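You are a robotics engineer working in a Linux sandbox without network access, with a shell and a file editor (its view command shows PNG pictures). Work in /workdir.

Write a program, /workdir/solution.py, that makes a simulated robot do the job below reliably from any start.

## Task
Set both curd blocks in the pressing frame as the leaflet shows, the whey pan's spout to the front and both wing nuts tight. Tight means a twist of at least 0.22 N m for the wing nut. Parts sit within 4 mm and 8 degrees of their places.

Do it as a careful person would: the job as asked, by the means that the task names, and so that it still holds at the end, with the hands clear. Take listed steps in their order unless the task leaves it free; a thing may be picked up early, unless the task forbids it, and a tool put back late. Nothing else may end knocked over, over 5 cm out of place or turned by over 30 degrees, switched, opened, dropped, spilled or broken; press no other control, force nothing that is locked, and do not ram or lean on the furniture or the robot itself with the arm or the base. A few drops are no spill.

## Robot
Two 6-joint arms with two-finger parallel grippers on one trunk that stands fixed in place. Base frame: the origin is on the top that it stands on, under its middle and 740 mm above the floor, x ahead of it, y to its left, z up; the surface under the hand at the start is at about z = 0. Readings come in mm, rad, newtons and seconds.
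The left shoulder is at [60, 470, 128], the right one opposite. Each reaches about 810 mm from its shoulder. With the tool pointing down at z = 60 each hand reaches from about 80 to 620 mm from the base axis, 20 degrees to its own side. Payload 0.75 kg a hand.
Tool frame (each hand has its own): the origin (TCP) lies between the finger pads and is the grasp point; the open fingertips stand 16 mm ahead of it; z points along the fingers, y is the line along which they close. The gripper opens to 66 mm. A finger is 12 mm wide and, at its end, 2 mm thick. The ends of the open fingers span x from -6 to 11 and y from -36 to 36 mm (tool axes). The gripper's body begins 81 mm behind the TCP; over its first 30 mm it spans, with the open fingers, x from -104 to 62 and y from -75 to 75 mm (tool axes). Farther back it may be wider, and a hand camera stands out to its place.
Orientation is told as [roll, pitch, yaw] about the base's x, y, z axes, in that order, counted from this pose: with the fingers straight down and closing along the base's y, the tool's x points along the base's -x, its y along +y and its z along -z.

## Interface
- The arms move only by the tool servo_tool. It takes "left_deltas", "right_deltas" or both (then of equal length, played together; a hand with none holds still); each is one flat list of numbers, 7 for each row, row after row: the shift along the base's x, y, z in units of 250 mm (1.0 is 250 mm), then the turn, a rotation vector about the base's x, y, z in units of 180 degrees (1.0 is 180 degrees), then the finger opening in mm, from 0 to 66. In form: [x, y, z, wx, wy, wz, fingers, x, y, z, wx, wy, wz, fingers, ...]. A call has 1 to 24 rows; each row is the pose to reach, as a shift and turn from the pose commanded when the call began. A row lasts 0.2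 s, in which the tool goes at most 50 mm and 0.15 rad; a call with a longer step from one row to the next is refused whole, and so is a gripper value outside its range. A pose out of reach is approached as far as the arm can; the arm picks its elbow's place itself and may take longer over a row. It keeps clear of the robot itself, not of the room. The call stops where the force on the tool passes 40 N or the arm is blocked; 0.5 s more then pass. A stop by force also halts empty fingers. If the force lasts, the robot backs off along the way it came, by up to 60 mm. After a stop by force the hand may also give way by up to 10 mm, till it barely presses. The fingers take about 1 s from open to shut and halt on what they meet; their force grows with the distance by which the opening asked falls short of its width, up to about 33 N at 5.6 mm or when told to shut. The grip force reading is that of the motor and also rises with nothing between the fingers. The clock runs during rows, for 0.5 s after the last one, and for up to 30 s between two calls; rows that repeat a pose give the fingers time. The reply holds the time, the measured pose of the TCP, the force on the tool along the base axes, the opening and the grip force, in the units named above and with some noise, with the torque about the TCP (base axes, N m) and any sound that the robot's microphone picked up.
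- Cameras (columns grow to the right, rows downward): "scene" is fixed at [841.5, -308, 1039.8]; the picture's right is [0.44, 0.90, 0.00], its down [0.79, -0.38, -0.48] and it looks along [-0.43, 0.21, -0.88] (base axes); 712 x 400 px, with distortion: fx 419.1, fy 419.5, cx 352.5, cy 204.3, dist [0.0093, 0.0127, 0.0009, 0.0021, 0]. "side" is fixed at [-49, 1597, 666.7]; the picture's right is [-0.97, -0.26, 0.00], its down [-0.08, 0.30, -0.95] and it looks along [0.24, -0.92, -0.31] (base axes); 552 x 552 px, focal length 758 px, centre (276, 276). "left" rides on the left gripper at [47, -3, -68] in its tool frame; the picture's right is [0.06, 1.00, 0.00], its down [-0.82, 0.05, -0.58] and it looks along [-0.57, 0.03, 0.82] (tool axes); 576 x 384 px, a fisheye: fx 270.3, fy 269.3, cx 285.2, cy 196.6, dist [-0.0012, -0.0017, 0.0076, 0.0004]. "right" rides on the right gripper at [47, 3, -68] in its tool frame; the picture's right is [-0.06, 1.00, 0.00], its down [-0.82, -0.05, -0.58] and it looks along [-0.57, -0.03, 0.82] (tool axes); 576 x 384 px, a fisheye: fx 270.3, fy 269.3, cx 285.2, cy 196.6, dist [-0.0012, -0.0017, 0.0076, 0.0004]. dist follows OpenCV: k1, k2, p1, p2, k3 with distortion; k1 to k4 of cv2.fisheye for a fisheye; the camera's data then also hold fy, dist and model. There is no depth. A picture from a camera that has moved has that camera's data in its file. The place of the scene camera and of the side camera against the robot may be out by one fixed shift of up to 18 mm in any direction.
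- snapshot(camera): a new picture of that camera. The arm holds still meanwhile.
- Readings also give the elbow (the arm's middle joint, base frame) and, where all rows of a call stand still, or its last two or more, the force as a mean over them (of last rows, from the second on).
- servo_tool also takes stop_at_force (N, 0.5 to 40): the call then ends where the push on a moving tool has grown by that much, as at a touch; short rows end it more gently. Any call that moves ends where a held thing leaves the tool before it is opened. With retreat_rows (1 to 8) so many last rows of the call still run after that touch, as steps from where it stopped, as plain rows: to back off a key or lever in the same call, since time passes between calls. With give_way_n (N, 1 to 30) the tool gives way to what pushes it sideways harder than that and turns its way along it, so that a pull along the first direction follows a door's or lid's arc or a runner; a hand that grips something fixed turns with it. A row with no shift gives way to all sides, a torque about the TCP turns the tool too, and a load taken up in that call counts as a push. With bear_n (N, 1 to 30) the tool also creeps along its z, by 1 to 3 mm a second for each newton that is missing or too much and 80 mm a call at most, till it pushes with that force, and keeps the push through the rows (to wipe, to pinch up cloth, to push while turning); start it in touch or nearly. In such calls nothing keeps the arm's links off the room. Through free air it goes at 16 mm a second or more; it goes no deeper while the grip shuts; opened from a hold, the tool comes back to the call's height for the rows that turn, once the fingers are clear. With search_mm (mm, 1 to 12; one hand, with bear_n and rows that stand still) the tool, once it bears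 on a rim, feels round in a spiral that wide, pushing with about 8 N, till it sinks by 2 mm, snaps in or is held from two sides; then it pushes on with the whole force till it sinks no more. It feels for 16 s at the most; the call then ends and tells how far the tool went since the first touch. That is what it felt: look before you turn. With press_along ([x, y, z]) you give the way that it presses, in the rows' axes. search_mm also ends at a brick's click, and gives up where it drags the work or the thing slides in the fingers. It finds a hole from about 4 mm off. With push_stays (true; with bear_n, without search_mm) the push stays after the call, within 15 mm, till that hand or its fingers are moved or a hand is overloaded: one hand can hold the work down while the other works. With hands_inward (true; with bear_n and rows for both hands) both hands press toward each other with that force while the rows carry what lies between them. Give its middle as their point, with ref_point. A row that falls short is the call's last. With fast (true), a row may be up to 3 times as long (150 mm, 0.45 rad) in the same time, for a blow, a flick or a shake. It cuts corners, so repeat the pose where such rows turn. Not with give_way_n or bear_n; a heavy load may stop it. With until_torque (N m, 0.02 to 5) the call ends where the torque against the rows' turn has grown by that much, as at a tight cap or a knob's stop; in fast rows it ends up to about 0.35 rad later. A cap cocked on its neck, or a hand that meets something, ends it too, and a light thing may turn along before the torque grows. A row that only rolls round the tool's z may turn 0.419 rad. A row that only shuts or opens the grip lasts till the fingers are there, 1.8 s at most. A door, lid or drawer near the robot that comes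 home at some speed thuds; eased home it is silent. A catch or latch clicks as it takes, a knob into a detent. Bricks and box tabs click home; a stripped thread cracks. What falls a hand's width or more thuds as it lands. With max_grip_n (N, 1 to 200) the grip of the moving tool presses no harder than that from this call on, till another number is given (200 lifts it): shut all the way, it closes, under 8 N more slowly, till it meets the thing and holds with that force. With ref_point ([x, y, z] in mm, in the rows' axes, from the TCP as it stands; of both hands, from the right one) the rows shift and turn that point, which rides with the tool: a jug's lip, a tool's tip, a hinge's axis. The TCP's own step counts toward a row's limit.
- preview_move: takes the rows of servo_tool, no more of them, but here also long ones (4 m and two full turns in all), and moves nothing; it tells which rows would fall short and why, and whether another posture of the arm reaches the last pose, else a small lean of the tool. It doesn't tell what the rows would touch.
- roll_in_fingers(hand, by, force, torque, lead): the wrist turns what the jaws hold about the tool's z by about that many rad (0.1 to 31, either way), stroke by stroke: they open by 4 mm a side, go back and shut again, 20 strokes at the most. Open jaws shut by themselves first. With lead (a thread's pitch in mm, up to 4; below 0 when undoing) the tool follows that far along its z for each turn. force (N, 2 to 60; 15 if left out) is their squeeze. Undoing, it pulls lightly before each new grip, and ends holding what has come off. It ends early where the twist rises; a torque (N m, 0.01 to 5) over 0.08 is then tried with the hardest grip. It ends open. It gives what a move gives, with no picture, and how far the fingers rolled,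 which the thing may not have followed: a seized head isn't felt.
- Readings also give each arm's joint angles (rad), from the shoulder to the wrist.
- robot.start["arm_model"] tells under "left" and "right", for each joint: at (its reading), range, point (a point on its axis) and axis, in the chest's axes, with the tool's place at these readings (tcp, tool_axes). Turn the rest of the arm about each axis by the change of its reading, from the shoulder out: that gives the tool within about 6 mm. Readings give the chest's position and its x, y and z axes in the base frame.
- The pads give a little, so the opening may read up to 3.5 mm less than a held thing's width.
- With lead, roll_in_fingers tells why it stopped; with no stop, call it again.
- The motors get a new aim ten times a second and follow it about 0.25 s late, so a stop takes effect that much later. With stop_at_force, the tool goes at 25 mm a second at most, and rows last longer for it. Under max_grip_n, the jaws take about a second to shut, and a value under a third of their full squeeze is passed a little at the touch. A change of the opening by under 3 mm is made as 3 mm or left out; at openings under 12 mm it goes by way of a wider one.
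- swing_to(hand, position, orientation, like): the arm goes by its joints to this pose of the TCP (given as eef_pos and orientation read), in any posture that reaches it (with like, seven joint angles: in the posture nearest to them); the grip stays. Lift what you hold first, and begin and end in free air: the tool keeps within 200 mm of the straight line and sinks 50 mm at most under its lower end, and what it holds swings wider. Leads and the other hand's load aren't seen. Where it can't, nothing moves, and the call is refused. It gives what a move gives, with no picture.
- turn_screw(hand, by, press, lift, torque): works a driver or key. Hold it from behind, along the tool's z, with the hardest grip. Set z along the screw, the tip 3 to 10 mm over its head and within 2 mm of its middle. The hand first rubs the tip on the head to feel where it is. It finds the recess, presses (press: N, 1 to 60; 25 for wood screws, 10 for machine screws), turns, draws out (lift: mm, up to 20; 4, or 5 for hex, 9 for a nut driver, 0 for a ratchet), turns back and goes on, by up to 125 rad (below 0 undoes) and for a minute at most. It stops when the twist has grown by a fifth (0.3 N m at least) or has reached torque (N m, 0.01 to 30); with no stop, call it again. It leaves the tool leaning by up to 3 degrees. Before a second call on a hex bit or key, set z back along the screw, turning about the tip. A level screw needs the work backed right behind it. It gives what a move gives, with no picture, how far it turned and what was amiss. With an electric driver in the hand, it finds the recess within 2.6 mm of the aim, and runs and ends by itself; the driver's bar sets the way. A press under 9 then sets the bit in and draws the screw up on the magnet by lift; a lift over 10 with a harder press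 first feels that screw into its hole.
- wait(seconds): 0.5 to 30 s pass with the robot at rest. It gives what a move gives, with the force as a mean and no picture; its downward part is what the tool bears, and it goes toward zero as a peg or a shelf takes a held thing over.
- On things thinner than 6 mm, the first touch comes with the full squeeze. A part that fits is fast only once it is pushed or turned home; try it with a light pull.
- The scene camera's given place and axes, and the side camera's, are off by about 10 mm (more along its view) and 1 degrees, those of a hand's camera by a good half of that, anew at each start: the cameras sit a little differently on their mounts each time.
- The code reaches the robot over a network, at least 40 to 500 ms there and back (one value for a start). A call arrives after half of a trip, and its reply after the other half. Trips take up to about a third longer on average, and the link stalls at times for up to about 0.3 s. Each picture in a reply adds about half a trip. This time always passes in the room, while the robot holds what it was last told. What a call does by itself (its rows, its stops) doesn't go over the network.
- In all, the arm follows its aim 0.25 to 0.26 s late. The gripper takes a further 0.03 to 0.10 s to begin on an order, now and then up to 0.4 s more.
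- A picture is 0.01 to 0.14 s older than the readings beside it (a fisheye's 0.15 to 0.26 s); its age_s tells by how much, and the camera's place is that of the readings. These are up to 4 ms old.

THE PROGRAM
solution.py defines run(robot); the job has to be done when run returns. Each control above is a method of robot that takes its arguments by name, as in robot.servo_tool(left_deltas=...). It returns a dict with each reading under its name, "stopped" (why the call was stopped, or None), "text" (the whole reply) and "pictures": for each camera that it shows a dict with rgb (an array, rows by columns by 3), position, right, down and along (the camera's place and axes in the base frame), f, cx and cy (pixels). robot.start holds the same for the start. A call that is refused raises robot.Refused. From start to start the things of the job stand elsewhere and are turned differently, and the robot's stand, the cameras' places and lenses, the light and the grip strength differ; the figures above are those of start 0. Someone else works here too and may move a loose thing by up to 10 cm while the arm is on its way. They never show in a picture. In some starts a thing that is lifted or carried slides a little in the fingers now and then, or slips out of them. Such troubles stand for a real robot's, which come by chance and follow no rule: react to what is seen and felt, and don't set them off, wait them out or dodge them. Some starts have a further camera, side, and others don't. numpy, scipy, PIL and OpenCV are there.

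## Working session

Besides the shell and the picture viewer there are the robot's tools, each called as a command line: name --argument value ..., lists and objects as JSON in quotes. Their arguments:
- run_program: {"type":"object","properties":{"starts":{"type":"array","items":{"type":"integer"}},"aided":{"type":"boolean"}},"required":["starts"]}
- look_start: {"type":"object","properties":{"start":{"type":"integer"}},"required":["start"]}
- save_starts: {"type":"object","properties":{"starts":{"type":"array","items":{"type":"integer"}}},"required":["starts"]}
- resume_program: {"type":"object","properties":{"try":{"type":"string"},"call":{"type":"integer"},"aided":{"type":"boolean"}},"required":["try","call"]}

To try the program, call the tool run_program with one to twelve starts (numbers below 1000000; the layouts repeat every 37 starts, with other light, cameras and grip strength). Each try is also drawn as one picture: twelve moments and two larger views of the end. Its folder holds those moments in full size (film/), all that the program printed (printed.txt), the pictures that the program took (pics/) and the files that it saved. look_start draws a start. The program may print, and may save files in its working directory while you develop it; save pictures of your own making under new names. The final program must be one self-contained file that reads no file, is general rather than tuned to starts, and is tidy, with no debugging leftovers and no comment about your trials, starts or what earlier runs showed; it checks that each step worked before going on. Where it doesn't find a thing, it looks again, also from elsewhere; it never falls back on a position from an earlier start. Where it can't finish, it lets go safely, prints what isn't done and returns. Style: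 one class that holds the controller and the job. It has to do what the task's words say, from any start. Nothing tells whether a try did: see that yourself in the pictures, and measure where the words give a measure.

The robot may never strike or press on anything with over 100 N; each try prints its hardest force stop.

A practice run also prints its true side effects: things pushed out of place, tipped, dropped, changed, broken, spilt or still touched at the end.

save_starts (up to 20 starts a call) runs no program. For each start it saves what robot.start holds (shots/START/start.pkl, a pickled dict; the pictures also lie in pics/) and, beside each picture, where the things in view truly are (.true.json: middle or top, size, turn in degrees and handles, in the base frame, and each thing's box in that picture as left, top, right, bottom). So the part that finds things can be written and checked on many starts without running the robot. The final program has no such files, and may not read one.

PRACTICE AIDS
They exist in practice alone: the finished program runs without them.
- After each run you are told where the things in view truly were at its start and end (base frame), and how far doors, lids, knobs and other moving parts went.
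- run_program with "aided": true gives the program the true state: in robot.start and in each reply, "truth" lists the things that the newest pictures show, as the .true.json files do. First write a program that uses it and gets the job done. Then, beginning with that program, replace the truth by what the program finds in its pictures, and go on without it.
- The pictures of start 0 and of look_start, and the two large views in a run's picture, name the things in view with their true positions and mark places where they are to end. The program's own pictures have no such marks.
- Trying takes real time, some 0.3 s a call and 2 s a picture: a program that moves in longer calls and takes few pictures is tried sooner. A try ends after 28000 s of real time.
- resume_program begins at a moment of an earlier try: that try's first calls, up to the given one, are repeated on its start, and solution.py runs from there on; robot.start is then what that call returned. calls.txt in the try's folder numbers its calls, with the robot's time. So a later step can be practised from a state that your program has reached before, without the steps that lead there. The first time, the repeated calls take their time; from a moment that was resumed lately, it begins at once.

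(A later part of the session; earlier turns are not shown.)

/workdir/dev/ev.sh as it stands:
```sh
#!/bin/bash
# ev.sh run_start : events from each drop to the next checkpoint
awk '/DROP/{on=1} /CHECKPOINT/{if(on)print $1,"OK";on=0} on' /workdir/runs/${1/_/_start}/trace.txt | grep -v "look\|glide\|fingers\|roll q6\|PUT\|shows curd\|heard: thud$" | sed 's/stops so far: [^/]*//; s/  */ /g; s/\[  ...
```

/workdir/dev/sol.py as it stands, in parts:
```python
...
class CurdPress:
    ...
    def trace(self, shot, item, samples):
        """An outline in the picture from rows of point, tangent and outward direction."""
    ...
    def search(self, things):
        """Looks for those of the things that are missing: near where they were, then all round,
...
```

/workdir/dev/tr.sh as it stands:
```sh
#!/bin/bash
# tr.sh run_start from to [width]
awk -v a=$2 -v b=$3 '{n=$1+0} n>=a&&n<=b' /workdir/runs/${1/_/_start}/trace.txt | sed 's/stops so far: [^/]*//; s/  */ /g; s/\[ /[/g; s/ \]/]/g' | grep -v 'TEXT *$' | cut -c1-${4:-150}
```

run_program --starts '[2,7,13,21,26,33]'

```text
start 2: the program ran to its end; ended at 1302 s after 707 calls; force stops 0; side effects: none; picture: runs/047_start2/film.png
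truly, at the start (base frame, mm): whey pan middle [293.0, 230.0, 9.0], turned -90.0 degrees; mould guide middle [493.0, 210.0, 15.0], turned -89.0 degrees; baby mould middle [419.0, -386.0, 33.0], turned 77.0 degrees; curd block middle [314.0, -284.0, 23.0], turned -94.0 degrees; mould follower middle [196.0, -30.0, 18.0], turned 157.0 degrees; press spring middle [295.0, -194.0, 20.0], turned 129.0 degrees; spring pad middle [193.0, 325.0, 9.0], turned -119.0 degrees; baby mould middle [500.0, -477.0, 33.0], turned 152.0 degrees; curd block middle [438.0, -295.0, 23.0], turned -100.0 degrees; mould follower middle [405.0, -567.0, 18.0], turned -85.0 degrees; press spring middle [205.0, -434.0, 20.0], turned 109.0 degrees; spring pad middle [275.0, 4.0, 9.0], turned 85.0 degrees; pressing bar middle [481.0, 386.0, 9.0], turned -170.0 degrees; wing nut middle [171.0, -199.0, 13.0], turned -108.0 degrees; wing nut middle [237.0, -271.0, 13.0], turned -43.0 degrees; leaflet middle [630.0, -119.0, 133.0], turned -80.0 degrees
truly, at the end (base frame, mm): whey pan middle [353.0, -40.0, 29.0], turned -89.0 degrees; mould guide middle [371.0, -39.0, 39.0], turned 90.0 degrees; baby mould middle [371.0, -87.0, 57.0], turned 107.0 degrees; curd block middle [370.0, -89.0, 51.0], turned -79.0 degrees; mould follower middle [371.0, 8.0, 92.0], turned 139.0 degrees; press spring middle [371.0, 9.0, 106.0], turned 115.0 degrees; spring pad middle [371.0, -90.0, 127.0], turned 61.0 degrees; baby mould middle [370.0, 8.0, 57.0], turned -148.0 degrees; curd block middle [370.0, 8.0, 51.0], turned -65.0 degrees; mould follower middle [370.0, -88.0, 92.0], turned -10.0 degrees; press spring middle [371.0, -88.0, 106.0], turned -161.0 degrees; spring pad middle [370.0, 10.0, 127.0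], turned 60.0 degrees; pressing bar middle [371.0, -41.0, 146.0], turned -90.0 degrees; wing nut middle [370.0, 68.0, 167.0], turned 91.0 degrees; wing nut middle [370.0, -148.0, 167.0], turned 7.0 degrees
calls 707 cpu 76 15 2

start 7: the program ran to its end; ended at 1484 s after 720 calls; force stops 0; side effects: none; picture: runs/047_start7/film.png
truly, at the start (base frame, mm): whey pan middle [165.0, 218.0, 9.0], turned -108.0 degrees; mould guide middle [480.0, 265.0, 15.0], turned -83.0 degrees; baby mould middle [473.0, -523.0, 33.0], turned -3.0 degrees; curd block middle [460.0, -246.0, 23.0], turned 106.0 degrees; mould follower middle [127.0, -21.0, 18.0], turned 119.0 degrees; press spring middle [270.0, -450.0, 20.0], turned 77.0 degrees; spring pad middle [365.0, 310.0, 9.0], turned 26.0 degrees; baby mould middle [491.0, -433.0, 33.0], turned -25.0 degrees; curd block middle [518.0, -342.0, 23.0], turned 168.0 degrees; mould follower middle [280.0, -234.0, 18.0], turned -3.0 degrees; press spring middle [465.0, -180.0, 20.0], turned 35.0 degrees; spring pad middle [407.0, 409.0, 9.0], turned -32.0 degrees; pressing bar middle [471.0, 23.0, 9.0], turned -87.0 degrees; wing nut middle [192.0, -228.0, 13.0], turned -87.0 degrees; wing nut middle [259.0, -388.0, 13.0], turned -82.0 degrees
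truly, at the end (base frame, mm): whey pan middle [353.0, -40.0, 29.0], turned -90.0 degrees; mould guide middle [370.0, -40.0, 39.0], turned 91.0 degrees; baby mould middle [371.0, -88.0, 57.0], turned 26.0 degrees; curd block middle [369.0, 6.0, 51.0], turned 136.0 degrees; mould follower middle [371.0, -88.0, 92.0], turned 58.0 degrees; press spring middle [369.0, 7.0, 106.0], turned 152.0 degrees; spring pad middle [369.0, 8.0, 127.0], turned 26.0 degrees; baby mould middle [370.0, 7.0, 57.0], turned 34.0 degrees; curd block middle [369.0, -88.0, 51.0], turned -164.0 degrees; mould follower middle [370.0, 8.0, 92.0], turned -78.0 degrees; press spring middle [370.0, -87.0, 106.0], turned 46.0 degrees; spring pad middle [370.0, -87.0, 127.0], turned 102.0 degrees; pressing bar middle [370.0, -40.0, 146.0], turned -90.0 degrees; wing nut middle [370.0, -148.0, 167.0], turned 9.0 degrees; wing nut middle [370.0, 68.0, 167.0], turned 76.0 degrees
calls 720 cpu 75 15 2

start 13: the program ran to its end; ended at 700 s after 336 calls; force stops 0; side effects: none; picture: runs/047_start13/film.png
truly, at the start (base frame, mm): whey pan middle [175.0, 181.0, 9.0], turned -56.0 degrees; mould guide middle [359.0, 224.0, 15.0], turned -78.0 degrees; baby mould middle [549.0, -352.0, 33.0], turned -85.0 degrees; curd block middle [511.0, -159.0, 23.0], turned -107.0 degrees; mould follower middle [284.0, -47.0, 18.0], turned -110.0 degrees; press spring middle [183.0, -280.0, 20.0], turned 28.0 degrees; spring pad middle [303.0, 398.0, 9.0], turned -13.0 degrees; baby mould middle [290.0, -499.0, 33.0], turned -136.0 degrees; curd block middle [410.0, -310.0, 23.0], turned 177.0 degrees; mould follower middle [246.0, -165.0, 18.0], turned -154.0 degrees; press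 spring middle [232.0, -334.0, 20.0], turned -46.0 degrees; spring pad middle [376.0, 461.0, 9.0], turned -100.0 degrees; pressing bar middle [535.0, 201.0, 9.0], turned -87.0 degrees; wing nut middle [319.0, -327.0, 13.0], turned -22.0 degrees; wing nut middle [315.0, -415.0, 13.0], turned -85.0 degrees; leaflet middle [684.0, -71.0, 133.0], turned -92.0 degrees
truly, at the end (base frame, mm): whey pan middle [353.0, -41.0, 29.0], turned -90.0 degrees; mould guide middle [369.0, -41.0, 39.0], turned 90.0 degrees; baby mould middle [369.0, 8.0, 57.0], turned -43.0 degrees; curd block middle [269.0, -81.0, 27.0], turned -161.0 degrees; mould follower middle [367.0, -88.0, 42.0], turned -90.0 degrees; press spring middle [183.0, -280.0, 20.0], turned 28.0 degrees; spring pad middle [303.0, 398.0, 9.0], turned -13.0 degrees; baby mould middle [269.0, -81.0, 29.0], turned -161.0 degrees; curd block middle [368.0, 6.0, 51.0], turned -156.0 degrees; mould follower middle [370.0, 9.0, 92.0], turned -155.0 degrees; press spring middle [232.0, -334.0, 20.0], turned -46.0 degrees; spring pad middle [376.0, 461.0, 9.0], turned -100.0 degrees; pressing bar middle [535.0, 201.0, 9.0], turned -87.0 degrees; wing nut middle [319.0, -327.0, 13.0], turned -22.0 degrees; wing nut middle [315.0, -415.0, 13.0], turned -85.0 degrees
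Not done, as not found: follower. Not in place: bar, follower, spring, spring, pad, pad, nut, nut. Wing nuts not tight: 2.
calls 336 cpu 50 7 0

start 21: the program ran to its end; ended at 1629 s after 784 calls; force stops 0; side effects: none; picture: runs/047_start21/film.png
truly, at the start (base frame, mm): whey pan middle [195.0, 103.0, 9.0], turned -98.0 degrees; mould guide middle [460.0, 247.0, 15.0], turned -20.0 degrees; baby mould middle [464.0, -232.0, 33.0], turned -60.0 degrees; curd block middle [376.0, -259.0, 23.0], turned -114.0 degrees; mould follower middle [231.0, -290.0, 18.0], turned 179.0 degrees; press spring middle [166.0, -189.0, 20.0], turned 27.0 degrees; spring pad middle [306.0, 231.0, 9.0], turned -4.0 degrees; baby mould middle [498.0, -394.0, 33.0], turned 7.0 degrees; curd block middle [409.0, -407.0, 23.0], turned -74.0 degrees; mould follower middle [257.0, -567.0, 18.0], turned 22.0 degrees; press spring middle [304.0, -302.0, 20.0], turned -151.0 degrees; spring pad middle [80.0, 148.0, 9.0], turned -43.0 degrees; pressing bar middle [438.0, -17.0, 9.0], turned -99.0 degrees; wing nut middle [177.0, -322.0, 13.0], turned -94.0 degrees; wing nut middle [317.0, -406.0, 13.0], turned 39.0 degrees
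truly, at the end (base frame, mm): whey pan middle [303.0, -90.0, 29.0], turned -90.0 degrees; mould guide middle [320.0, -90.0, 39.0], turned -90.0 degrees; baby mould middle [320.0, -42.0, 57.0], turned -24.0 degrees; curd block middle [322.0, -138.0, 51.0], turned -69.0 degrees; mould follower middle [320.0, -138.0, 92.0], turned 149.0 degrees; press spring middle [320.0, -41.0, 106.0], turned 11.0 degrees; spring pad middle [320.0, -40.0, 127.0], turned 12.0 degrees; baby mould middle [321.0, -138.0, 57.0], turned 52.0 degrees; curd block middle [320.0, -44.0, 51.0], turned -23.0 degrees; mould follower middle [320.0, -41.0, 92.0], turned 111.0 degrees; press spring middle [321.0, -137.0, 106.0], turned -135.0 degrees; spring pad middle [321.0, -137.0, 127.0], turned 62.0 degrees; pressing bar middle [320.0, -90.0, 146.0], turned -90.0 degrees; wing nut middle [320.0, 18.0, 167.0], turned 82.0 degrees; wing nut middle [320.0, -198.0, 167.0], turned -170.0 degrees
calls 784 cpu 84 15 2

start 26: the program ran to its end; ended at 1474 s after 740 calls; force stops 0; side effects: none; picture: runs/047_start26/film.png
truly, at the start (base frame, mm): whey pan middle [242.0, 201.0, 9.0], turned -106.0 degrees; mould guide middle [386.0, 215.0, 15.0], turned -86.0 degrees; baby mould middle [473.0, -111.0, 33.0], turned -108.0 degrees; curd block middle [411.0, -317.0, 23.0], turned 117.0 degrees; mould follower middle [194.0, -163.0, 18.0], turned -8.0 degrees; press spring middle [165.0, -312.0, 20.0], turned -177.0 degrees; spring pad middle [399.0, 415.0, 9.0], turned 156.0 degrees; baby mould middle [520.0, -416.0, 33.0], turned 121.0 degrees; curd block middle [299.0, -458.0, 23.0], turned 148.0 degrees; mould follower middle [66.0, -321.0, 18.0], turned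 140.0 degrees; press spring middle [278.0, -617.0, 20.0], turned 158.0 degrees; spring pad middle [363.0, 355.0, 9.0], turned -112.0 degrees; pressing bar middle [480.0, 159.0, 9.0], turned -96.0 degrees; wing nut middle [218.0, -246.0, 13.0], turned -76.0 degrees; wing nut middle [202.0, -418.0, 13.0], turned -37.0 degrees; leaflet middle [642.0, -98.0, 133.0], turned -91.0 degrees
truly, at the end (base frame, mm): whey pan middle [304.0, -90.0, 29.0], turned -90.0 degrees; mould guide middle [321.0, -91.0, 39.0], turned 90.0 degrees; baby mould middle [321.0, -138.0, 57.0], turned -1.0 degrees; curd block middle [322.0, -42.0, 51.0], turned 150.0 degrees; mould follower middle [320.0, -42.0, 92.0], turned -21.0 degrees; press spring middle [320.0, -41.0, 106.0], turned -176.0 degrees; spring pad middle [320.0, -41.0, 127.0], turned 81.0 degrees; baby mould middle [320.0, -42.0, 57.0], turned -179.0 degrees; curd block middle [321.0, -139.0, 51.0], turned -154.0 degrees; mould follower middle [320.0, -137.0, 92.0], turned 111.0 degrees; press spring middle [320.0, -137.0, 106.0], turned -112.0 degrees; spring pad middle [320.0, -136.0, 127.0], turned 50.0 degrees; pressing bar middle [321.0, -91.0, 146.0], turned -90.0 degrees; wing nut middle [320.0, 18.0, 167.0], turned 84.0 degrees; wing nut middle [320.0, -198.0, 167.0], turned -169.0 degrees
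calls 740 cpu 76 15 2

start 33: the program ran to its end; ended at 1568 s after 848 calls; force stops 0; side effects: none; picture: runs/047_start33/film.png
truly, at the start (base frame, mm): whey pan middle [165.0, 196.0, 9.0], turned -93.0 degrees; mould guide middle [445.0, 292.0, 15.0], turned -78.0 degrees; baby mould middle [518.0, -4.0, 33.0], turned -170.0 degrees; curd block middle [380.0, -147.0, 23.0], turned -111.0 degrees; mould follower middle [258.0, -310.0, 18.0], turned -105.0 degrees; press spring middle [162.0, -373.0, 20.0], turned -105.0 degrees; spring pad middle [253.0, 501.0, 9.0], turned -143.0 degrees; baby mould middle [489.0, -313.0, 33.0], turned -60.0 degrees; curd block middle [393.0, -291.0, 23.0], turned -78.0 degrees; mould follower middle [262.0, -65.0, 18.0], turned -75.0 degrees; press spring middle [353.0, -393.0, 20.0], turned -55.0 degrees; spring pad middle [335.0, 497.0, 9.0], turned 87.0 degrees; pressing bar middle [544.0, 394.0, 9.0], turned -90.0 degrees; wing nut middle [160.0, -138.0, 13.0], turned -115.0 degrees; wing nut middle [331.0, -233.0, 13.0], turned -102.0 degrees
truly, at the end (base frame, mm): whey pan middle [353.0, 60.0, 29.0], turned -90.0 degrees; mould guide middle [370.0, 60.0, 39.0], turned -90.0 degrees; baby mould middle [370.0, 12.0, 57.0], turned 173.0 degrees; curd block middle [368.0, 12.0, 51.0], turned -97.0 degrees; mould follower middle [370.0, 108.0, 92.0], turned -29.0 degrees; press spring middle [370.0, 108.0, 106.0], turned 90.0 degrees; spring pad middle [370.0, 12.0, 127.0], turned 111.0 degrees; baby mould middle [370.0, 108.0, 57.0], turned -60.0 degrees; curd block middle [369.0, 109.0, 51.0], turned 5.0 degrees; mould follower middle [371.0, 11.0, 92.0], turned -74.0 degrees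; press spring middle [370.0, 11.0, 106.0], turned -144.0 degrees; spring pad middle [370.0, 108.0, 127.0], turned 42.0 degrees; pressing bar middle [371.0, 61.0, 146.0], turned -90.0 degrees; wing nut middle [370.0, 168.0, 167.0], turned 98.0 degrees; wing nut middle [370.0, -48.0, 167.0], turned 17.0 degrees
calls 848 cpu 92 15 2
```

```bash
cd /workdir/dev; for s in 2 7 13 21 26 33; do echo "== $s"; grep -h "BAR LAID\|DRAG\|dragged\|no tip" /workdir/runs/047_start$s/trace.txt; ./ev.sh 047_$s 130; done
```

```text
== 2
178 no tip pose
398 no tip pose
== 7
198 no tip pose
435 no tip pose
== 13
219 no tip pose
== 21
49 BAR LAID [94.4 42.5  0. ]
231 no tip pose
406 DRAG left [25.   0.1  0. ] at [   0.  -114.5   26. ] cost 0.2
418 dragged True [437.7 -46.1   0.5]
476 no tip pose
== 26
210 no tip pose
425 no tip pose
== 33
296 no tip pose
516 no tip pose
```

View /workdir/runs/047_start13/film.png

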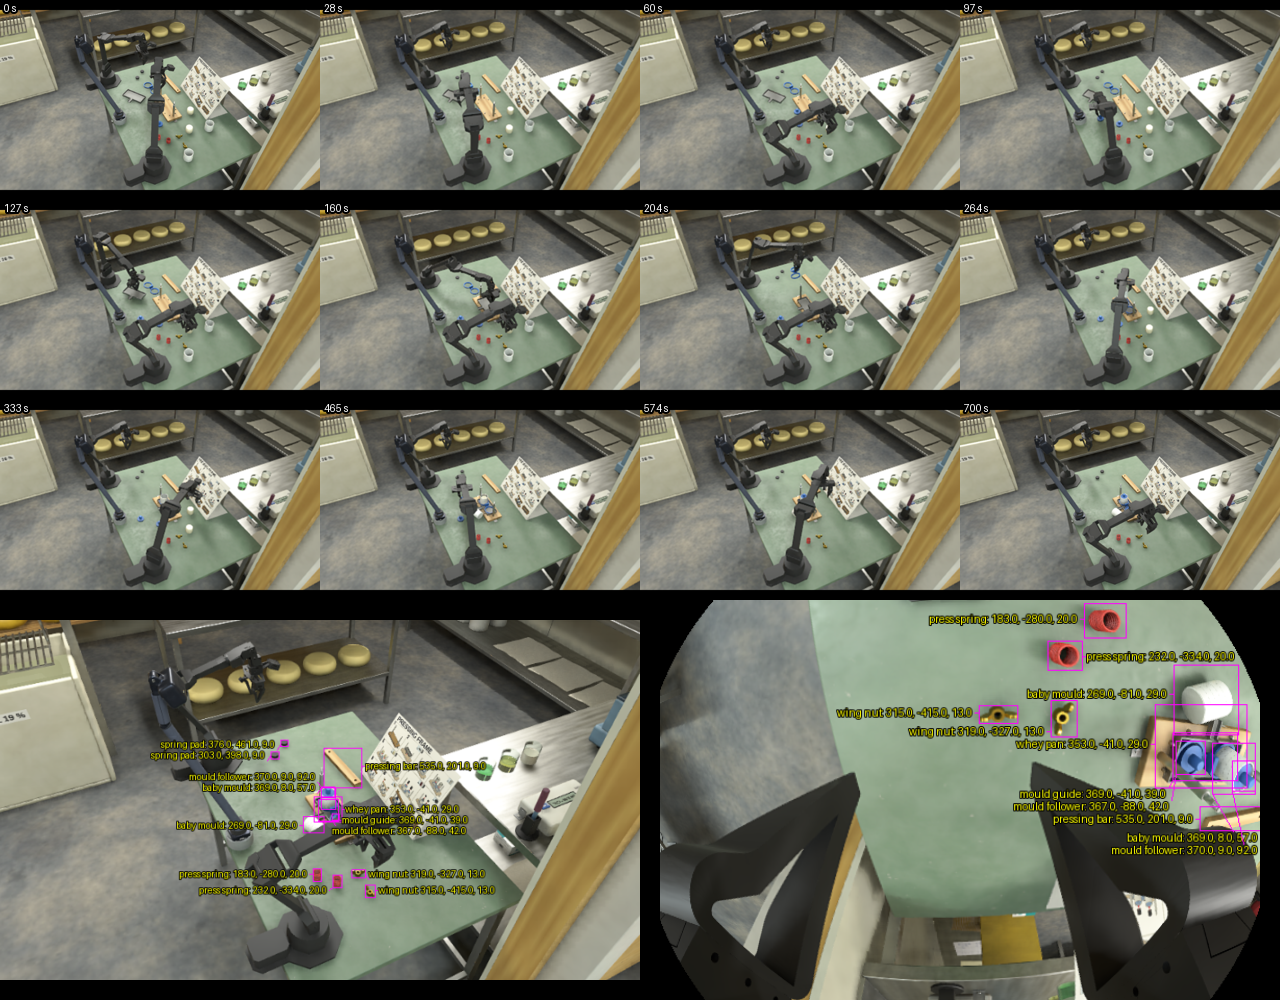

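```bash
cd /workdir/dev; ./tr.sh 047_13 100 290 170 | grep -v "fingers\|^ *[0-9]* glide" | head -150
```

```text
 100 look l guide sup 0.97 rel [-12.6 266.4 4.5] lean 0.4 yaw 11.8 inhand [-0.5 0. -0.3] [0.1 -0.2 -0.] | fr95 gu97 pa75 pa92
100 PUT [-19.3 16.9 -4.1 5.6]
 104 look l guide sup 0.97 rel [1.5 -7.2 223.8] lean 14.6 yaw -5.4 inhand [-0.4 0. -0.3] [0.1 -0.3 0.] | fr97 pa92 ba97 gu97 mo90 mo99 cu100 cu94 fo96 nu83
 106 look l guide sup 0.96 rel [-1. 1.8 27.1] lean 0.2 yaw 0.3 inhand [-0.5 -0. -0.3] [0.1 -0.3 0.] | fr100 pa85 gu96 cu100 cu100 nu100
 108 look l guide sup 0.95 rel [-0.4 1.2 18.4] lean 0.2 yaw 0.2 inhand [-0.5 0. -0.3] [0.1 -0.3 0.] | fr100 pa88 gu95 cu89 cu93 nu85
 110 look l guide sup 0.88 rel [-0.7 0.5 9.3] lean 0.2 yaw -0.1 inhand [-0.5 0. -0.3] [0.1 -0.3 0.] | fr100 pa90 gu88 cu97
 114 look l guide sup 0.91 rel [-0.7 1. 0.] lean 0.5 yaw 0.0 | fr99 pa88 gu91 cu84 cu93 nu100
114 TAKE mould right tilt 8 cost 0.2 lean 0 to 0 [549.4 -355.8 0.]
 118 look r mould sup 1.00 rel [179.3 -362.4 -23.2] lean 0.2 yaw 14.9 | mo100 cu98
 120 look r mould sup 1.00 rel [179. -362.4 -23.1] lean 0.2 yaw 14.9 | mo100 cu100
 125 look r mould sup 1.00 rel [178.6 -362.9 7.1] lean 0.5 yaw 15.0 inhand [0.3 0.3 1.] [-0.1 0.3 0.6] | mo100 cu100
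125 PUT [-21.3 16.9 -6.8 8.1]
 128 look r mould sup 0.86 rel [-1.8 1.1 70.8] lean 0.6 yaw 60.5 inhand [0.3 0.3 1.2] [-0.2 0.3 0.6] | fr100 pa97 ba98 gu96 mo86 cu100
 130 look r mould sup 0.76 rel [-0.3 -1.2 21.8] lean 0.4 yaw 60.1 inhand [0.3 0.3 1.3] [-0.2 0.2 0.6] | fr100 pa95 ba98 gu93 mo76
 132 look r mould sup 0.65 rel [-0. -0.2 13.5] lean 0.1 yaw 59.8 inhand [0.2 0.3 1.3] [-0.2 0.2 0.6] | fr100 pa95 ba94 gu87 mo65
 134 look r mould sup 0.77 rel [0.4 -0.1 3.2] lean 0.4 yaw 60.0 inhand [0.1 0.3 1.5] [-0.2 0. 0.6] | fr100 pa94 ba99 gu91 mo77
 138 look r mould sup 0.69 rel [1. 1. 0.2] lean 0.1 yaw 0.0 | fr99 pa100 ba100 gu85 mo69 cu100
138 TAKE mould right tilt 8 cost 0.1 lean 0 to 0 [287.6 -500.9 0.]
 141 look r mould sup 1.00 rel [-80.2 -410.6 -23.5] lean 0.2 yaw 0.0 | fr56 mo100 sp100 nu78 nu92
 143 look r mould sup 0.99 rel [-80.4 -410.4 -23.5] lean 0.2 yaw 0.0 | mo99 sp100 nu96 nu97
 148 look r mould sup 1.00 rel [-79.7 -410.9 6.4] lean 0.2 yaw -0.2 inhand [-0. -0.1 1.1] [0.2 0.1 0.1] | mo100 sp100 nu89 nu96
148 PUT [-20.7 18.2 -7. 7.5]
 151 look r mould sup 0.98 rel [5.8 10.6 190.1] lean 12.0 yaw 44.9 inhand [-0.1 -0. 1.3] [0.2 0.1 0.1] | fr99 pa93 ba100 gu90 mo98 mo89 cu100 cu100
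 153 look r mould sup 0.79 rel [0.4 1. 22.4] lean 0.1 yaw 45.3 inhand [-0.1 -0.1 1.3] [0.2 0.1 0.1] | fr100 pa84 ba100 gu85 mo79 mo89 cu97
 155 look r mould sup 0.72 rel [0.8 0.1 13.6] lean 0.2 yaw 45.2 inhand [-0.2 -0.1 1.3] [0.2 0. 0.1] | fr98 pa82 ba100 gu73 mo72 mo78 cu88
 157 look r mould sup 0.73 rel [0.5 -0.5 3.2] lean 0.3 yaw 44.9 inhand [-0.3 -0. 1.3] [0.2 0. 0.1] | fr99 pa80 ba100 gu61 mo73 mo75 cu96
 161 look r mould sup 0.68 rel [1.1 0.9 0.3] lean 0.1 yaw 0.1 | fr100 pa85 ba100 gu74 mo68 mo81 cu93 cu100
161 TAKE curd right tilt 16 cost 1.6 lean 0 to 0 [510.5 -161.5 0.1]
 163 look r curd sup 1.00 rel [140.2 -169.3 -28.] lean 0.0 yaw 30.0 | fr67 pa30 ba100 gu96 mo100 mo99 cu100
 165 look r curd sup 0.00 rel [140.2 -169.2 -28.] lean 0.0 yaw 30.0 | fr91 pa0 cu0
165 take failed curd
 167 look r curd sup 0.00 rel [140.2 -169.3 -28.] lean 0.0 yaw 30.0 | fr93 pa86 ba100 gu83 mo68 mo80 cu0 cu100 fo90 fo100 sp94 sp99 pa92 nu89
167 refound curd [509.7 -162.1 0.1] -> [513.1 -68.6 0.] lean 0
167 TAKE curd right tilt 16 cost 1.6 lean 0 to 0 [409.5 -311.2 0.]
 169 look r curd sup 1.00 rel [39.9 -319. -28.] lean 0.1 yaw 30.0 | fr97 pa81 gu85 mo74 cu100
 171 look r curd sup 1.00 rel [40.5 -319.4 -28.1] lean 0.1 yaw 30.0 | fr94 pa77 gu75 mo53 cu100
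 175 look r curd sup 1.00 rel [41.6 -319.1 1.9] lean 0.3 yaw 30.1 inhand [1.1 0.3 0.3] [-0.1 0.5 -0.] | fr92 pa57 gu73 mo66 cu100
175 PUT [-24.5 18.9 -7.2 7.9]
 177 look r curd sup 0.98 rel [-2.8 -0.4 124.2] lean 0.2 yaw 59.9 inhand [1. 0.3 0.6] [-0.1 0.5 -0.] | fr100 pa99 ba100 gu91 mo76 cu97 cu98
 179 look r curd sup 0.96 rel [-0.2 -0.7 79.1] lean 0.1 yaw 59.7 inhand [0.9 0.3 0.7] [-0.1 0.5 -0.] | fr100 pa99 ba100 gu87 mo93 mo70 cu95 cu96
 181 look r curd sup 0.99 rel [-0.5 -1.3 67.1] lean 0.1 yaw 60.2 inhand [1. 0.3 0.8] [-0.1 0.5 -0.] | fr100 pa98 ba98 gu86 mo88 mo73 cu96 cu99
 183 look r curd sup 0.98 rel [-0.4 -0.7 54.3] lean 0.2 yaw 59.7 inhand [1. 0.3 0.8] [-0.1 0.6 -0.] | fr100 pa99 ba100 gu88 mo94 mo79 cu94 cu98
 187 shows curd True
187 TAKE curd right tilt 16 cost 2.2 lean 0 to 0 [512.9 -68.8 -0.]
 190 look r curd sup 1.00 rel [143.3 21. -28.] lean 0.1 yaw 60.1 | fr99 pa66 gu80 mo77 mo87 cu100
 192 look r curd sup 1.00 rel [143.4 21. -28.] lean 0.1 yaw 60.1 | fr99 pa76 gu81 mo59 cu100
 196 look r curd sup 0.97 rel [141.6 22.6 3.7] lean 0.1 yaw 60.3 inhand [-2.6 -0. 4.7] [0.2 -0.5 -0.1] | fr98 pa68 gu82 mo56 cu97
196 PUT [-23.8 19.2 -6. 7.1]
 200 look r curd sup 1.00 rel [-0.2 0.6 158.8] lean 1.2 yaw -60.3 inhand [-2.3 0. 4.9] [0.2 -0.3 -0.1] | fr100 pa100 ba100 gu89 mo100 mo100 cu100 fo92 sp100 sp100 pa100
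 202 look r curd sup 1.00 rel [-1.1 0.6 78.] lean 0.3 yaw -59.6 inhand [-2.2 0. 4.9] [0.3 -0.3 -0.1] | fr100 pa94 ba100 gu74 mo92 mo91 cu100 fo98 sp100
 204 look r curd sup 0.87 rel [0. -0.2 65.8] lean 0.1 yaw -60.1 inhand [-2.1 0. 4.8] [0.3 -0.2 -0.1] | fr100 pa88 ba100 gu73 mo90 mo84 cu87 fo96 sp100
 206 look r curd sup 0.80 rel [-0.9 1. 56.2] lean 0.3 yaw -60.1 inhand [-2.1 0. 4.8] [0.3 -0.2 -0.1] | fr99 pa94 ba100 gu76 mo92 mo92 cu80 fo100 sp100
 211 shows curd True
211 TAKE follower right tilt 8 cost 0.1 relay lean 0 to 0 [243.9 -166.9 0.1]
 213 look r follower sup 1.00 rel [44.4 -256.3 0.1] lean 0.1 yaw 59.9 | fr54 pa8 ba100 gu0 mo3 mo55 fo100 fo96
214 TEXT heard: thud
 215 look r follower sup 0.98 rel [43.9 -257.6 0.1] lean 0.0 yaw 59.9 | fr56 pa46 ba100 gu89 mo2 mo60 fo98 fo96
 219 look r follower sup 1.00 rel [43.8 -257.3 29.4] lean 2.3 yaw 59.9 inhand [0.5 0.3 0.5] [-0.2 2.3 -0.2] | fr62 pa41 gu84 mo21 mo65 fo100 fo97
219 no tip pose
219 PUT [-22. 17.6 -6.1 6.7]
 221 look r follower sup 1.00 rel [0. 0.6 91.5] lean 0.8 yaw 74.8 inhand [0.5 0.3 0.7] [-0.2 3. -0.2] | fr59 pa77 ba67 gu91 mo67 mo81 fo100 pa100 pa100
 223 look r follower sup 0.99 rel [0.2 -0.1 15.9] lean 0.5 yaw 74.9 inhand [0.5 0.3 0.9] [-0.3 3.2 -0.1] | fr45 pa60 gu99 fo99 pa100 pa92
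 225 look r follower sup 0.97 rel [-0.9 -0.2 4.5] lean 0.2 yaw 74.9 inhand [0.5 0.3 1.] [-0.3 3.3 -0.1] | fr59 pa51 fo97 pa100 pa100
 227 look r follower sup 0.98 rel [-0.1 1.5 1.6] lean 0.2 yaw 74.9 inhand [0.5 0.2 1.] [-0.3 3.5 -0.1] | fr59 pa53 fo98 pa91 pa94
 230 look r follower sup 0.92 rel [0.1 2.4 0.] lean 0.0 yaw 0.0 | fr48 pa60 gu77 mo75 fo92 pa100 pa99
230 TAKE follower right tilt 16 cost 0.7 lean 0 to 0 [200.1 32.4 0.]
 232 look r follower sup 0.89 rel [-168. 27.5 -74.3] lean 0.2 yaw 75.1 | fr78 pa71 ba100 gu88 mo76 fo89 pa100 pa99
 234 look r follower sup 0.98 rel [-168.5 26.4 -74.3] lean 0.4 yaw 75.2 | fr72 pa71 gu67 mo73 fo98 pa100 pa92
 238 look r follower sup 1.00 rel [-167.7 26.7 -44.5] lean 2.2 yaw 74.9 inhand [0.5 0.2 -0.7] [0.1 2.1 0.2] | fr68 pa71 gu76 mo67 fo100 pa100 pa87
238 PUT [-21.9 18.9 -5.8 6.2]
 240 look r follower sup 0.99 rel [1.3 0.2 43.5] lean 0.3 yaw 59.9 inhand [0.7 0.3 -0.6] [0.1 2.5 0.2] | fr98 pa98 ba100 gu92 mo7 mo85 fo99
 242 look r follower sup 1.00 rel [0.8 -0.4 29.2] lean 0.2 yaw 60.1 inhand [0.7 0.3 -0.6] [0.1 2.7 0.2] | fr100 pa100 ba100 gu93 mo16 mo86 fo100
 244 look r follower sup 0.98 rel [0.4 -0.4 19.4] lean 0.2 yaw 60.1 inhand [0.6 0.3 -0.5] [0. 2.8 0.2] | fr100 pa100 ba100 gu90 mo12 mo75 fo98
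 246 look r follower sup 0.86 rel [-0.1 -0.3 8.9] lean 0.1 yaw 60.1 inhand [0.5 0.3 -0.4] [-0. 2.8 0.2] | fr100 pa99 ba100 gu89 mo13 mo78 fo86
 249 look r follower sup 0.75 rel [1. 0.9 7.1] lean 0.3 yaw 60.1 inhand [0.5 0.3 -0.3] [-0. 3. 0.2] | fr100 pa100 ba100 gu82 mo12 mo64 fo75
 255 look r follower sup 0.90 rel [-0. 0.5 0.1] lean 0.5 yaw -0.0 | fr99 pa100 ba100 gu83 mo6 mo65 fo90
255 CHECKPOINT follower
255 TAKE follower right tilt 0 cost 0.4 lean 0 to 0 [139.6 -60.2 -0.2]
 257 look r follower sup 0.97 rel [-229.3 28.1 -74.] lean 0.1 yaw 75.2 | fr37 pa44 gu76 mo28 fo97 pa100 pa91
 259 look r follower sup 0.92 rel [-229. 27.7 -74.] lean 0.1 yaw 75.2 | fr23 pa6 gu28 fo92
 264 look r follower sup 0.98 rel [-228.4 28.2 -44.4] lean 1.7 yaw 75.2 inhand [0.2 0.3 1.5] [-0.4 1.6 -0.1] | fr18 pa10 gu51 mo14 fo98
264 PUT [-19. 18.3 -8.3 6.4]
 266 look r follower sup 0.76 rel [-0.5 -0.9 43.6] lean 0.4 yaw 44.8 inhand [0.3 0.4 1.4] [-0.5 1.6 -0.2] | fr98 pa93 ba100 gu82 mo12 mo86 fo76
 268 look r follower sup 0.76 rel [0.5 0.7 27.6] lean 0.2 yaw 44.7 inhand [0.3 0.4 1.4] [-0.6 1.6 -0.2] | fr98 pa91 ba100 gu87 mo9 mo83 fo76 pa100
 270 look r follower sup 0.71 rel [0.1 0.5 21.5] lean 0.1 yaw 44.7 inhand [0.4 0.5 1.3] [-0.6 1.6 -0.2] | fr99 pa92 ba100 gu89 mo11 mo91 fo71 pa100
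 272 look r follower sup 0.62 rel [0.1 0.8 12.6] lean 0.3 yaw 45.1 inhand [0.4 0.4 1.3] [-0.6 1.6 -0.2] | fr98 pa92 ba100 gu90 mo11 mo88 fo62
 276 look r follower sup 0.10 rel [-0.2 0.1 -0.] lean 0.0 yaw 0.0 | fr99 pa94 ba100 gu80 mo13 mo88 fo10
 278 look r follower sup 0.13 rel [-0.2 0.1 -0.] lean 0.0 yaw 0.0 | fr99 pa94 ba100 gu80 mo13 mo80 fo100 fo13
278 LOST follower [368.9 -89.4 73.9]
 279 look r follower sup 0.00 rel [-0.3 -0.1 -73.9] lean 0.1 yaw 0.2 | fr98 pa94 ba100 gu76 mo15 mo82 fo100
279 not seated follower
 281 look r follower sup 0.00 rel [-0.3 -0.1 -73.9] lean 0.1 yaw 0.2 | fr68 pa56 ba99 gu81 mo19 mo92 fo95 sp91 sp91 nu100 nu78
 283 look r follower sup 0.00 rel [-0.3 -0.1 -73.9] lean 0.1 yaw 0.2 | fr93 pa86 ba100 gu75 mo24 mo81 fo94 sp94 sp99 pa96 nu87
 285 look r follower sup 0.00 rel [-0.3 -0.1 -73.9] lean 0.1 yaw 0.2 | fr70 pa49 ba99 gu81 mo19 mo92 fo100 sp91 sp94 nu100 nu78
 287 look r follower sup 0.00 rel [-0.3 -0.1 -73.9] lean 0.1 yaw 0.2 | fr92 pa86 ba100 gu80 mo25 mo77 fo100 sp96 sp93 pa92 nu91
 289 look r follower sup 0.00 rel [-0.3 -0.1 -73.9] lean 0.1 yaw 0.2 | fr100 pa80 gu71 sp87 sp85 nu84 nu90
```

```bash
cd /workdir/dev; ./tr.sh 047_13 196 216 220; sed -n 200,218p /workdir/runs/047_start13/calls.txt | cut -c1-200; python look.py 047_13 206 209 211 213 215 219
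```

```text
 196 look r curd sup 0.97 rel [141.6 22.6 3.7] lean 0.1 yaw 60.3 inhand [-2.6 -0. 4.7] [0.2 -0.5 -0.1] | fr98 pa68 gu82 mo56 cu97
196 PUT [-23.8 19.2 -6. 7.1]
 200 look r curd sup 1.00 rel [-0.2 0.6 158.8] lean 1.2 yaw -60.3 inhand [-2.3 0. 4.9] [0.2 -0.3 -0.1] | fr100 pa100 ba100 gu89 mo100 mo100 cu100 fo92 sp100 sp100 pa100
 202 look r curd sup 1.00 rel [-1.1 0.6 78.] lean 0.3 yaw -59.6 inhand [-2.2 0. 4.9] [0.3 -0.3 -0.1] | fr100 pa94 ba100 gu74 mo92 mo91 cu100 fo98 sp100
 203 glide err [0.5 -0.2 -0.6] [-0.1 0. -0.1] F [-1.8 -0.6 0.2] w 40.8 
 204 look r curd sup 0.87 rel [0. -0.2 65.8] lean 0.1 yaw -60.1 inhand [-2.1 0. 4.8] [0.3 -0.2 -0.1] | fr100 pa88 ba100 gu73 mo90 mo84 cu87 fo96 sp100
 205 glide err [-0.3 0.8 0.] [0.2 0.2 -0.2] F [1.5 2.5 1.4] w 40.8 
 206 look r curd sup 0.80 rel [-0.9 1. 56.2] lean 0.3 yaw -60.1 inhand [-2.1 0. 4.8] [0.3 -0.2 -0.1] | fr99 pa94 ba100 gu76 mo92 mo92 cu80 fo100 sp100
 207 glide err [0.3 1. 1.4] [0.2 -0.1 -0.] F [1.6 1.7 1.7] w 40.8 
 208 glide err [-0.1 0.3 -0.9] [0.1 -0.1 0.1] F [0.1 0.1 0.] w 40.8 
 209 fingers 64 -> 47.5 F [-0.8 0.4 3.1]
 210 glide err [-0.4 -0.7 -4.7] [-0.4 0.2 -0.2] F [-0.7 0. -4.] w 47.5 
 211 shows curd True
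211 TAKE follower right tilt 8 cost 0.1 relay lean 0 to 0 [243.9 -166.9 0.1]
 213 look r follower sup 1.00 rel [44.4 -256.3 0.1] lean 0.1 yaw 59.9 | fr54 pa8 ba100 gu0 mo3 mo55 fo100 fo96
214 TEXT heard: thud
 215 look r follower sup 0.98 rel [43.9 -257.6 0.1] lean 0.0 yaw 59.9 | fr56 pa46 ba100 gu89 mo2 mo60 fo98 fo96
 216 glide err [0.6 0.2 -0.1] [0.1 -0.1 0.1] F [0.3 0.5 2.5] w 35.6 
200 418.8 s snapshot
201 422.1 s servo_tool
202 422.4 s snapshot
203 424.9 s servo_tool
204 425.2 s snapshot
205 428.3 s servo_tool
206 428.6 s snapshot
207 431.8 s servo_tool
208 433.4 s servo_tool
209 439.5 s servo_tool
210 442.5 s servo_tool
211 442.8 s snapshot
212 447.2 s servo_tool
213 447.4 s snapshot
214 451.5 s servo_tool
215 451.8 s snapshot
216 454.7 s servo_tool
217 456.8 s servo_tool
218 459.4 s servo_tool
```

View /workdir/tmp/look.png

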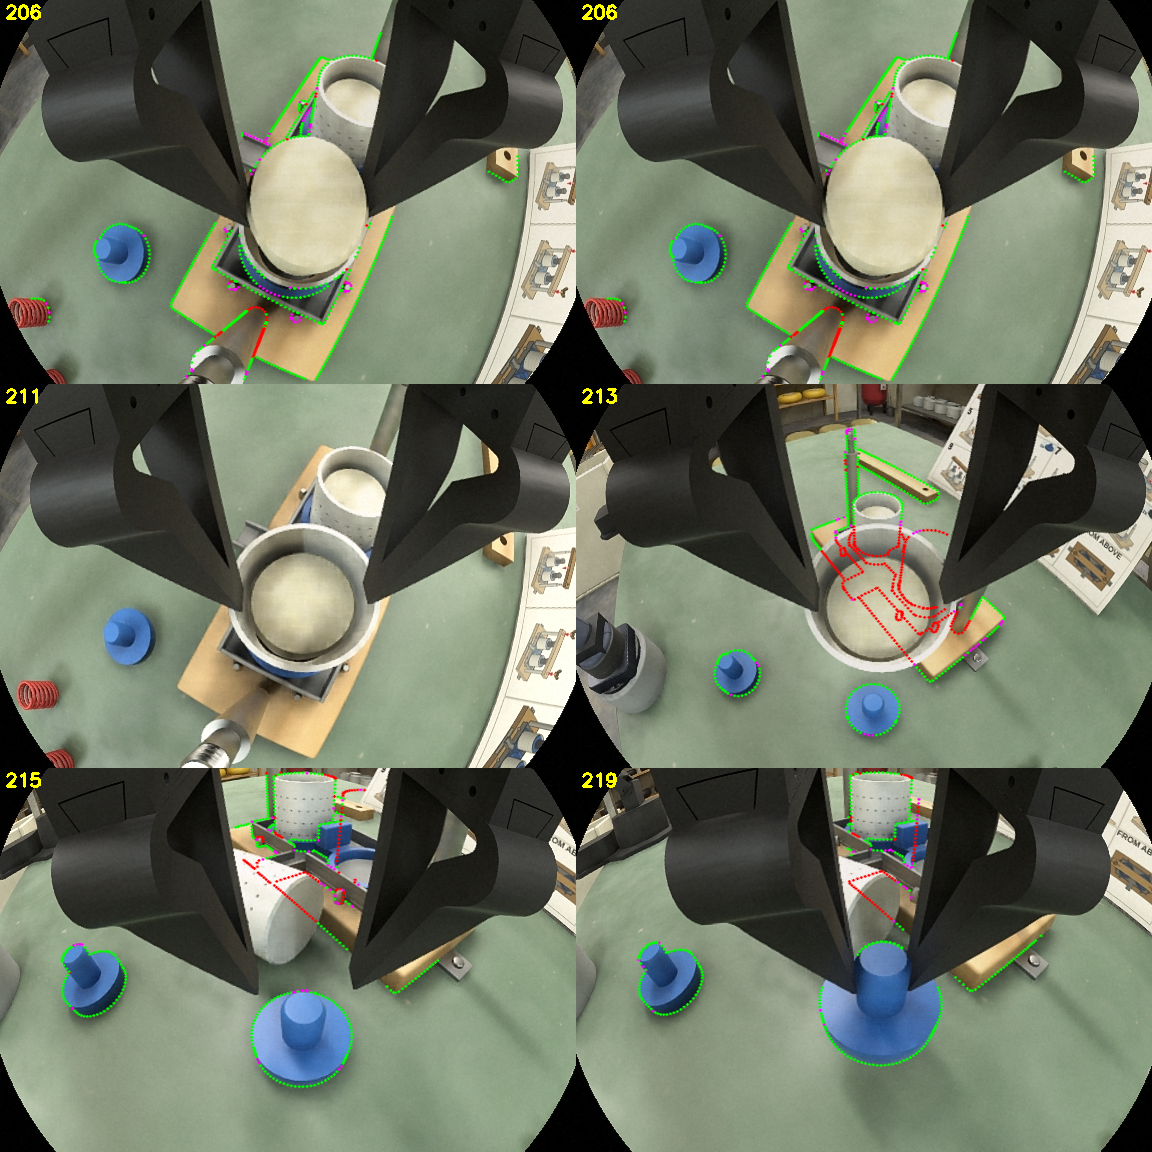

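```bash
cd /workdir/runs; python - <<'EOF'
import glob,re,collections
import numpy as np
short=[];deep=[];n=0
for f in sorted(glob.glob('0[34]*/trace.txt')):
    kind=None;last=None
    for l in open(f):
        m=re.search(r'TAKE (\w+)',l)
        if m: kind=m.group(1)
        m=re.search(r'curd sup .* inhand \[\s*(\S+)\s+(\S+)\s+(\S+?)\s*\]',l)
        if m: last=float(m.group(3))
        m=re.search(r'(\d+) fingers (\S+) -> (\S+)',l)
        if m and float(m.group(2))>0:
            n+=1;d=float(m.group(2))-float(m.group(3))
            if d>2: short.append((f.split('/')[0],m.group(1),kind,m.group(2),m.group(3)))
            if kind=='curd' and last is not None: deep.append(last);last=None
print(n,len(short));print(*short,sep='\n');print(len(deep),np.percentile(deep,[0,1,5,25,50,75,95,99,100]))
EOF
```

```text
2921 1
('047_start13', '209', 'curd', '64', '47.5')
193 [-8.9   -5.04  -1.44   0.1    0.7    1.5    2.84   4.156  5.7  ]
```

```bash
cd /workdir/dev; ./tr.sh 047_13 186 197 220; ./tr.sh 047_21 400 440 170 | grep -v fingers
```

```text
 186 glide err [-0.2 0.4 0.9] [-0. -0.1 0.1] F [1. 0.2 -3.4] w 64.3 
 187 shows curd True
187 TAKE curd right tilt 16 cost 2.2 lean 0 to 0 [512.9 -68.8 -0.]
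 190 look r curd sup 1.00 rel [143.3 21. -28.] lean 0.1 yaw 60.1 | fr99 pa66 gu80 mo77 mo87 cu100
 192 look r curd sup 1.00 rel [143.4 21. -28.] lean 0.1 yaw 60.1 | fr99 pa76 gu81 mo59 cu100
 193 glide err [-0.8 0.1 -0.] [-0.1 0.1 -0.2] F [2.2 1.1 2.8] w 64.3 
 194 fingers 0 -> 41.9 F [1.5 -0.1 1.3]
 195 glide err [-0.8 0.6 2.] [0. 0.2 0.1] F [0.2 -0.9 -4.3] w 40.8 
 196 look r curd sup 0.97 rel [141.6 22.6 3.7] lean 0.1 yaw 60.3 inhand [-2.6 -0. 4.7] [0.2 -0.5 -0.1] | fr98 pa68 gu82 mo56 cu97
196 PUT [-23.8 19.2 -6. 7.1]
 400 glide err [0. 0.1 -1.2] [0.1 0.1 -0.2] F [0.3 0.2 2.5] w 32.9 
 401 look r pad sup 0.91 rel [-0.4 -0.2 10.7] lean 0.2 yaw 44.9 inhand [0.7 0.2 -0.8] [0.1 -0.7 -0.1] | fr99 pa86 ba100 gu81 mo74 fo98 pa91 nu100
 402 glide err [0.1 0.8 -1.3] [-0.3 0.3 -0.1] F [1.8 1.4 2.4] w 32.9 
 403 look r pad sup 0.89 rel [-0.1 0.4 0.6] lean 0.4 yaw 44.9 inhand [0.7 0.2 -0.8] [0.1 -0.7 -0.1] | fr99 pa87 ba100 gu91 mo86 fo100 pa89 nu100
 405 glide err [-0. 0.8 -1.3] [0.3 -0.1 0.2] F [-3.2 -4.1 -4.] w 49.0 
 406 look r pad sup 0.85 rel [-0. 0.2 -0.1] lean 0.1 yaw -0.0 | fr100 pa96 ba100 gu74 mo84 mo56 fo100 fo92 pa85 nu100
406 DRAG left [25. 0.1 0.] at [0. -114.5 26.] cost 0.2
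 409 look l bar sup 1.00 rel [-24.7 0.2 0.] lean 0.0 yaw 0.0 | fr85 pa87 ba100 gu94 mo92 fo83 sp92 pa100 nu90
 411 look l bar sup 1.00 rel [-24.7 0.6 0.] lean 0.0 yaw 0.1 | fr92 pa68 ba100 gu100
 412 glide err [-0.2 0.1 1.4] [0.2 -0.1 0.3] F [2.1 -1.6 2.4] w 45.0 
 413 glide err [-0. -0.1 -0.9] [0. -0.2 -0.2] F [2.3 -2.2 2.2] w 45.0 
 415 glide err [0.2 0.3 2.] [-0.2 -0.1 -0.] F [-7.5 6.6 -0.8] w 35.6 
 417 glide err [-0.1 -0.2 -1.2] [0.1 0. 0.] F [-1.1 1.1 -4.1] w 43.6 
 418 look l bar sup 1.00 rel [-0.2 1.5 0.1] lean 0.1 yaw -0.0 | fr99 pa84 ba100 nu90
418 dragged True [437.7 -46.1 0.5]
418 TAKE bar right tilt 8 cost 0.9 lean 0 to 0 [437.7 -46.1 0.5]
 422 look r bar sup 1.00 rel [119. 42.2 -136.] lean 0.1 yaw -0.2 | fr100 pa77 ba100 gu73 mo70 sp90
 424 look r bar sup 1.00 rel [119. 42.7 -136.1] lean 0.1 yaw -0.2 | fr97 pa90 ba100 gu48
 425 glide err [-0.1 -0.8 -1.7] [-0.3 0.3 -0.1] F [1.5 2.2 2.3] w 51.8 
 427 glide err [0.8 0.5 1.9] [0.2 -0.1 0.1] F [-1.2 -2.5 -4.5] w 35.3 
 428 look r bar sup 1.00 rel [118.8 43.6 -104.3] lean 0.2 yaw -0.2 inhand [0.8 0.2 2.] [-0.4 0. -0.3] | fr98 pa98 ba100 gu62
428 PUT [-20.6 17.8 -13.8 11.3]
 430 look r bar sup 0.80 rel [-1.7 -1.1 119.9] lean 0.2 yaw 0.5 inhand [0.5 0.2 1.8] [-0.4 0.2 -0.2] | pa100 ba80
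 433 look l bar sup 0.86 rel [-0.3 0.6 46.6] lean 0.3 yaw 0.0 inhand [0.8 0.2 1.7] [-0.5 0.2 -0.2] | fr87 pa74 ba86 gu87 mo86 mo79 fo100 fo99 sp93 sp77 pa91 pa100 nu84
 434 glide err [0.7 -0.1 -2.6] [-0.3 0.2 0.1] F [-3.1 -2.8 -1.1] w 35.3 
 435 look l bar sup 0.85 rel [0.6 -0.4 32.4] lean 0.3 yaw 0.1 inhand [0.4 0.2 1.8] [-0.5 0.2 -0.2] | fr85 pa74 ba85 gu87 mo88 mo85 fo100 fo97 sp94 sp80 pa90 pa99 nu90
 436 glide err [0.7 -0.5 -2.2] [-0.2 0.2 0.] F [3.9 6.4 -0.4] w 35.3 
 437 look l bar sup 0.81 rel [0.7 -0.7 32.3] lean 0.2 yaw 0.1 inhand [0.1 0.2 1.8] [-0.6 0.2 -0.2] | fr87 pa73 ba81 gu86 mo90 mo86 fo100 fo100 sp84 sp82 pa93 pa100 nu87
 438 glide err [0.7 0.4 1.7] [0.2 -0.1 0.1] F [-0.4 -0.2 -3.8] w 35.3 
 439 look l bar sup 0.82 rel [0.7 0.5 36.2] lean 0.3 yaw 0.2 inhand [0.1 0.2 1.8] [-0.6 0.2 -0.2] | fr83 pa75 ba82 gu85 mo96 mo86 fo88 fo97 sp96 sp78 pa91 pa99 nu87
 440 glide err [-0.6 -1.1 0.8] [-0.1 0. 0.2] F [1. 1.6 -0.2] w 35.3 
```

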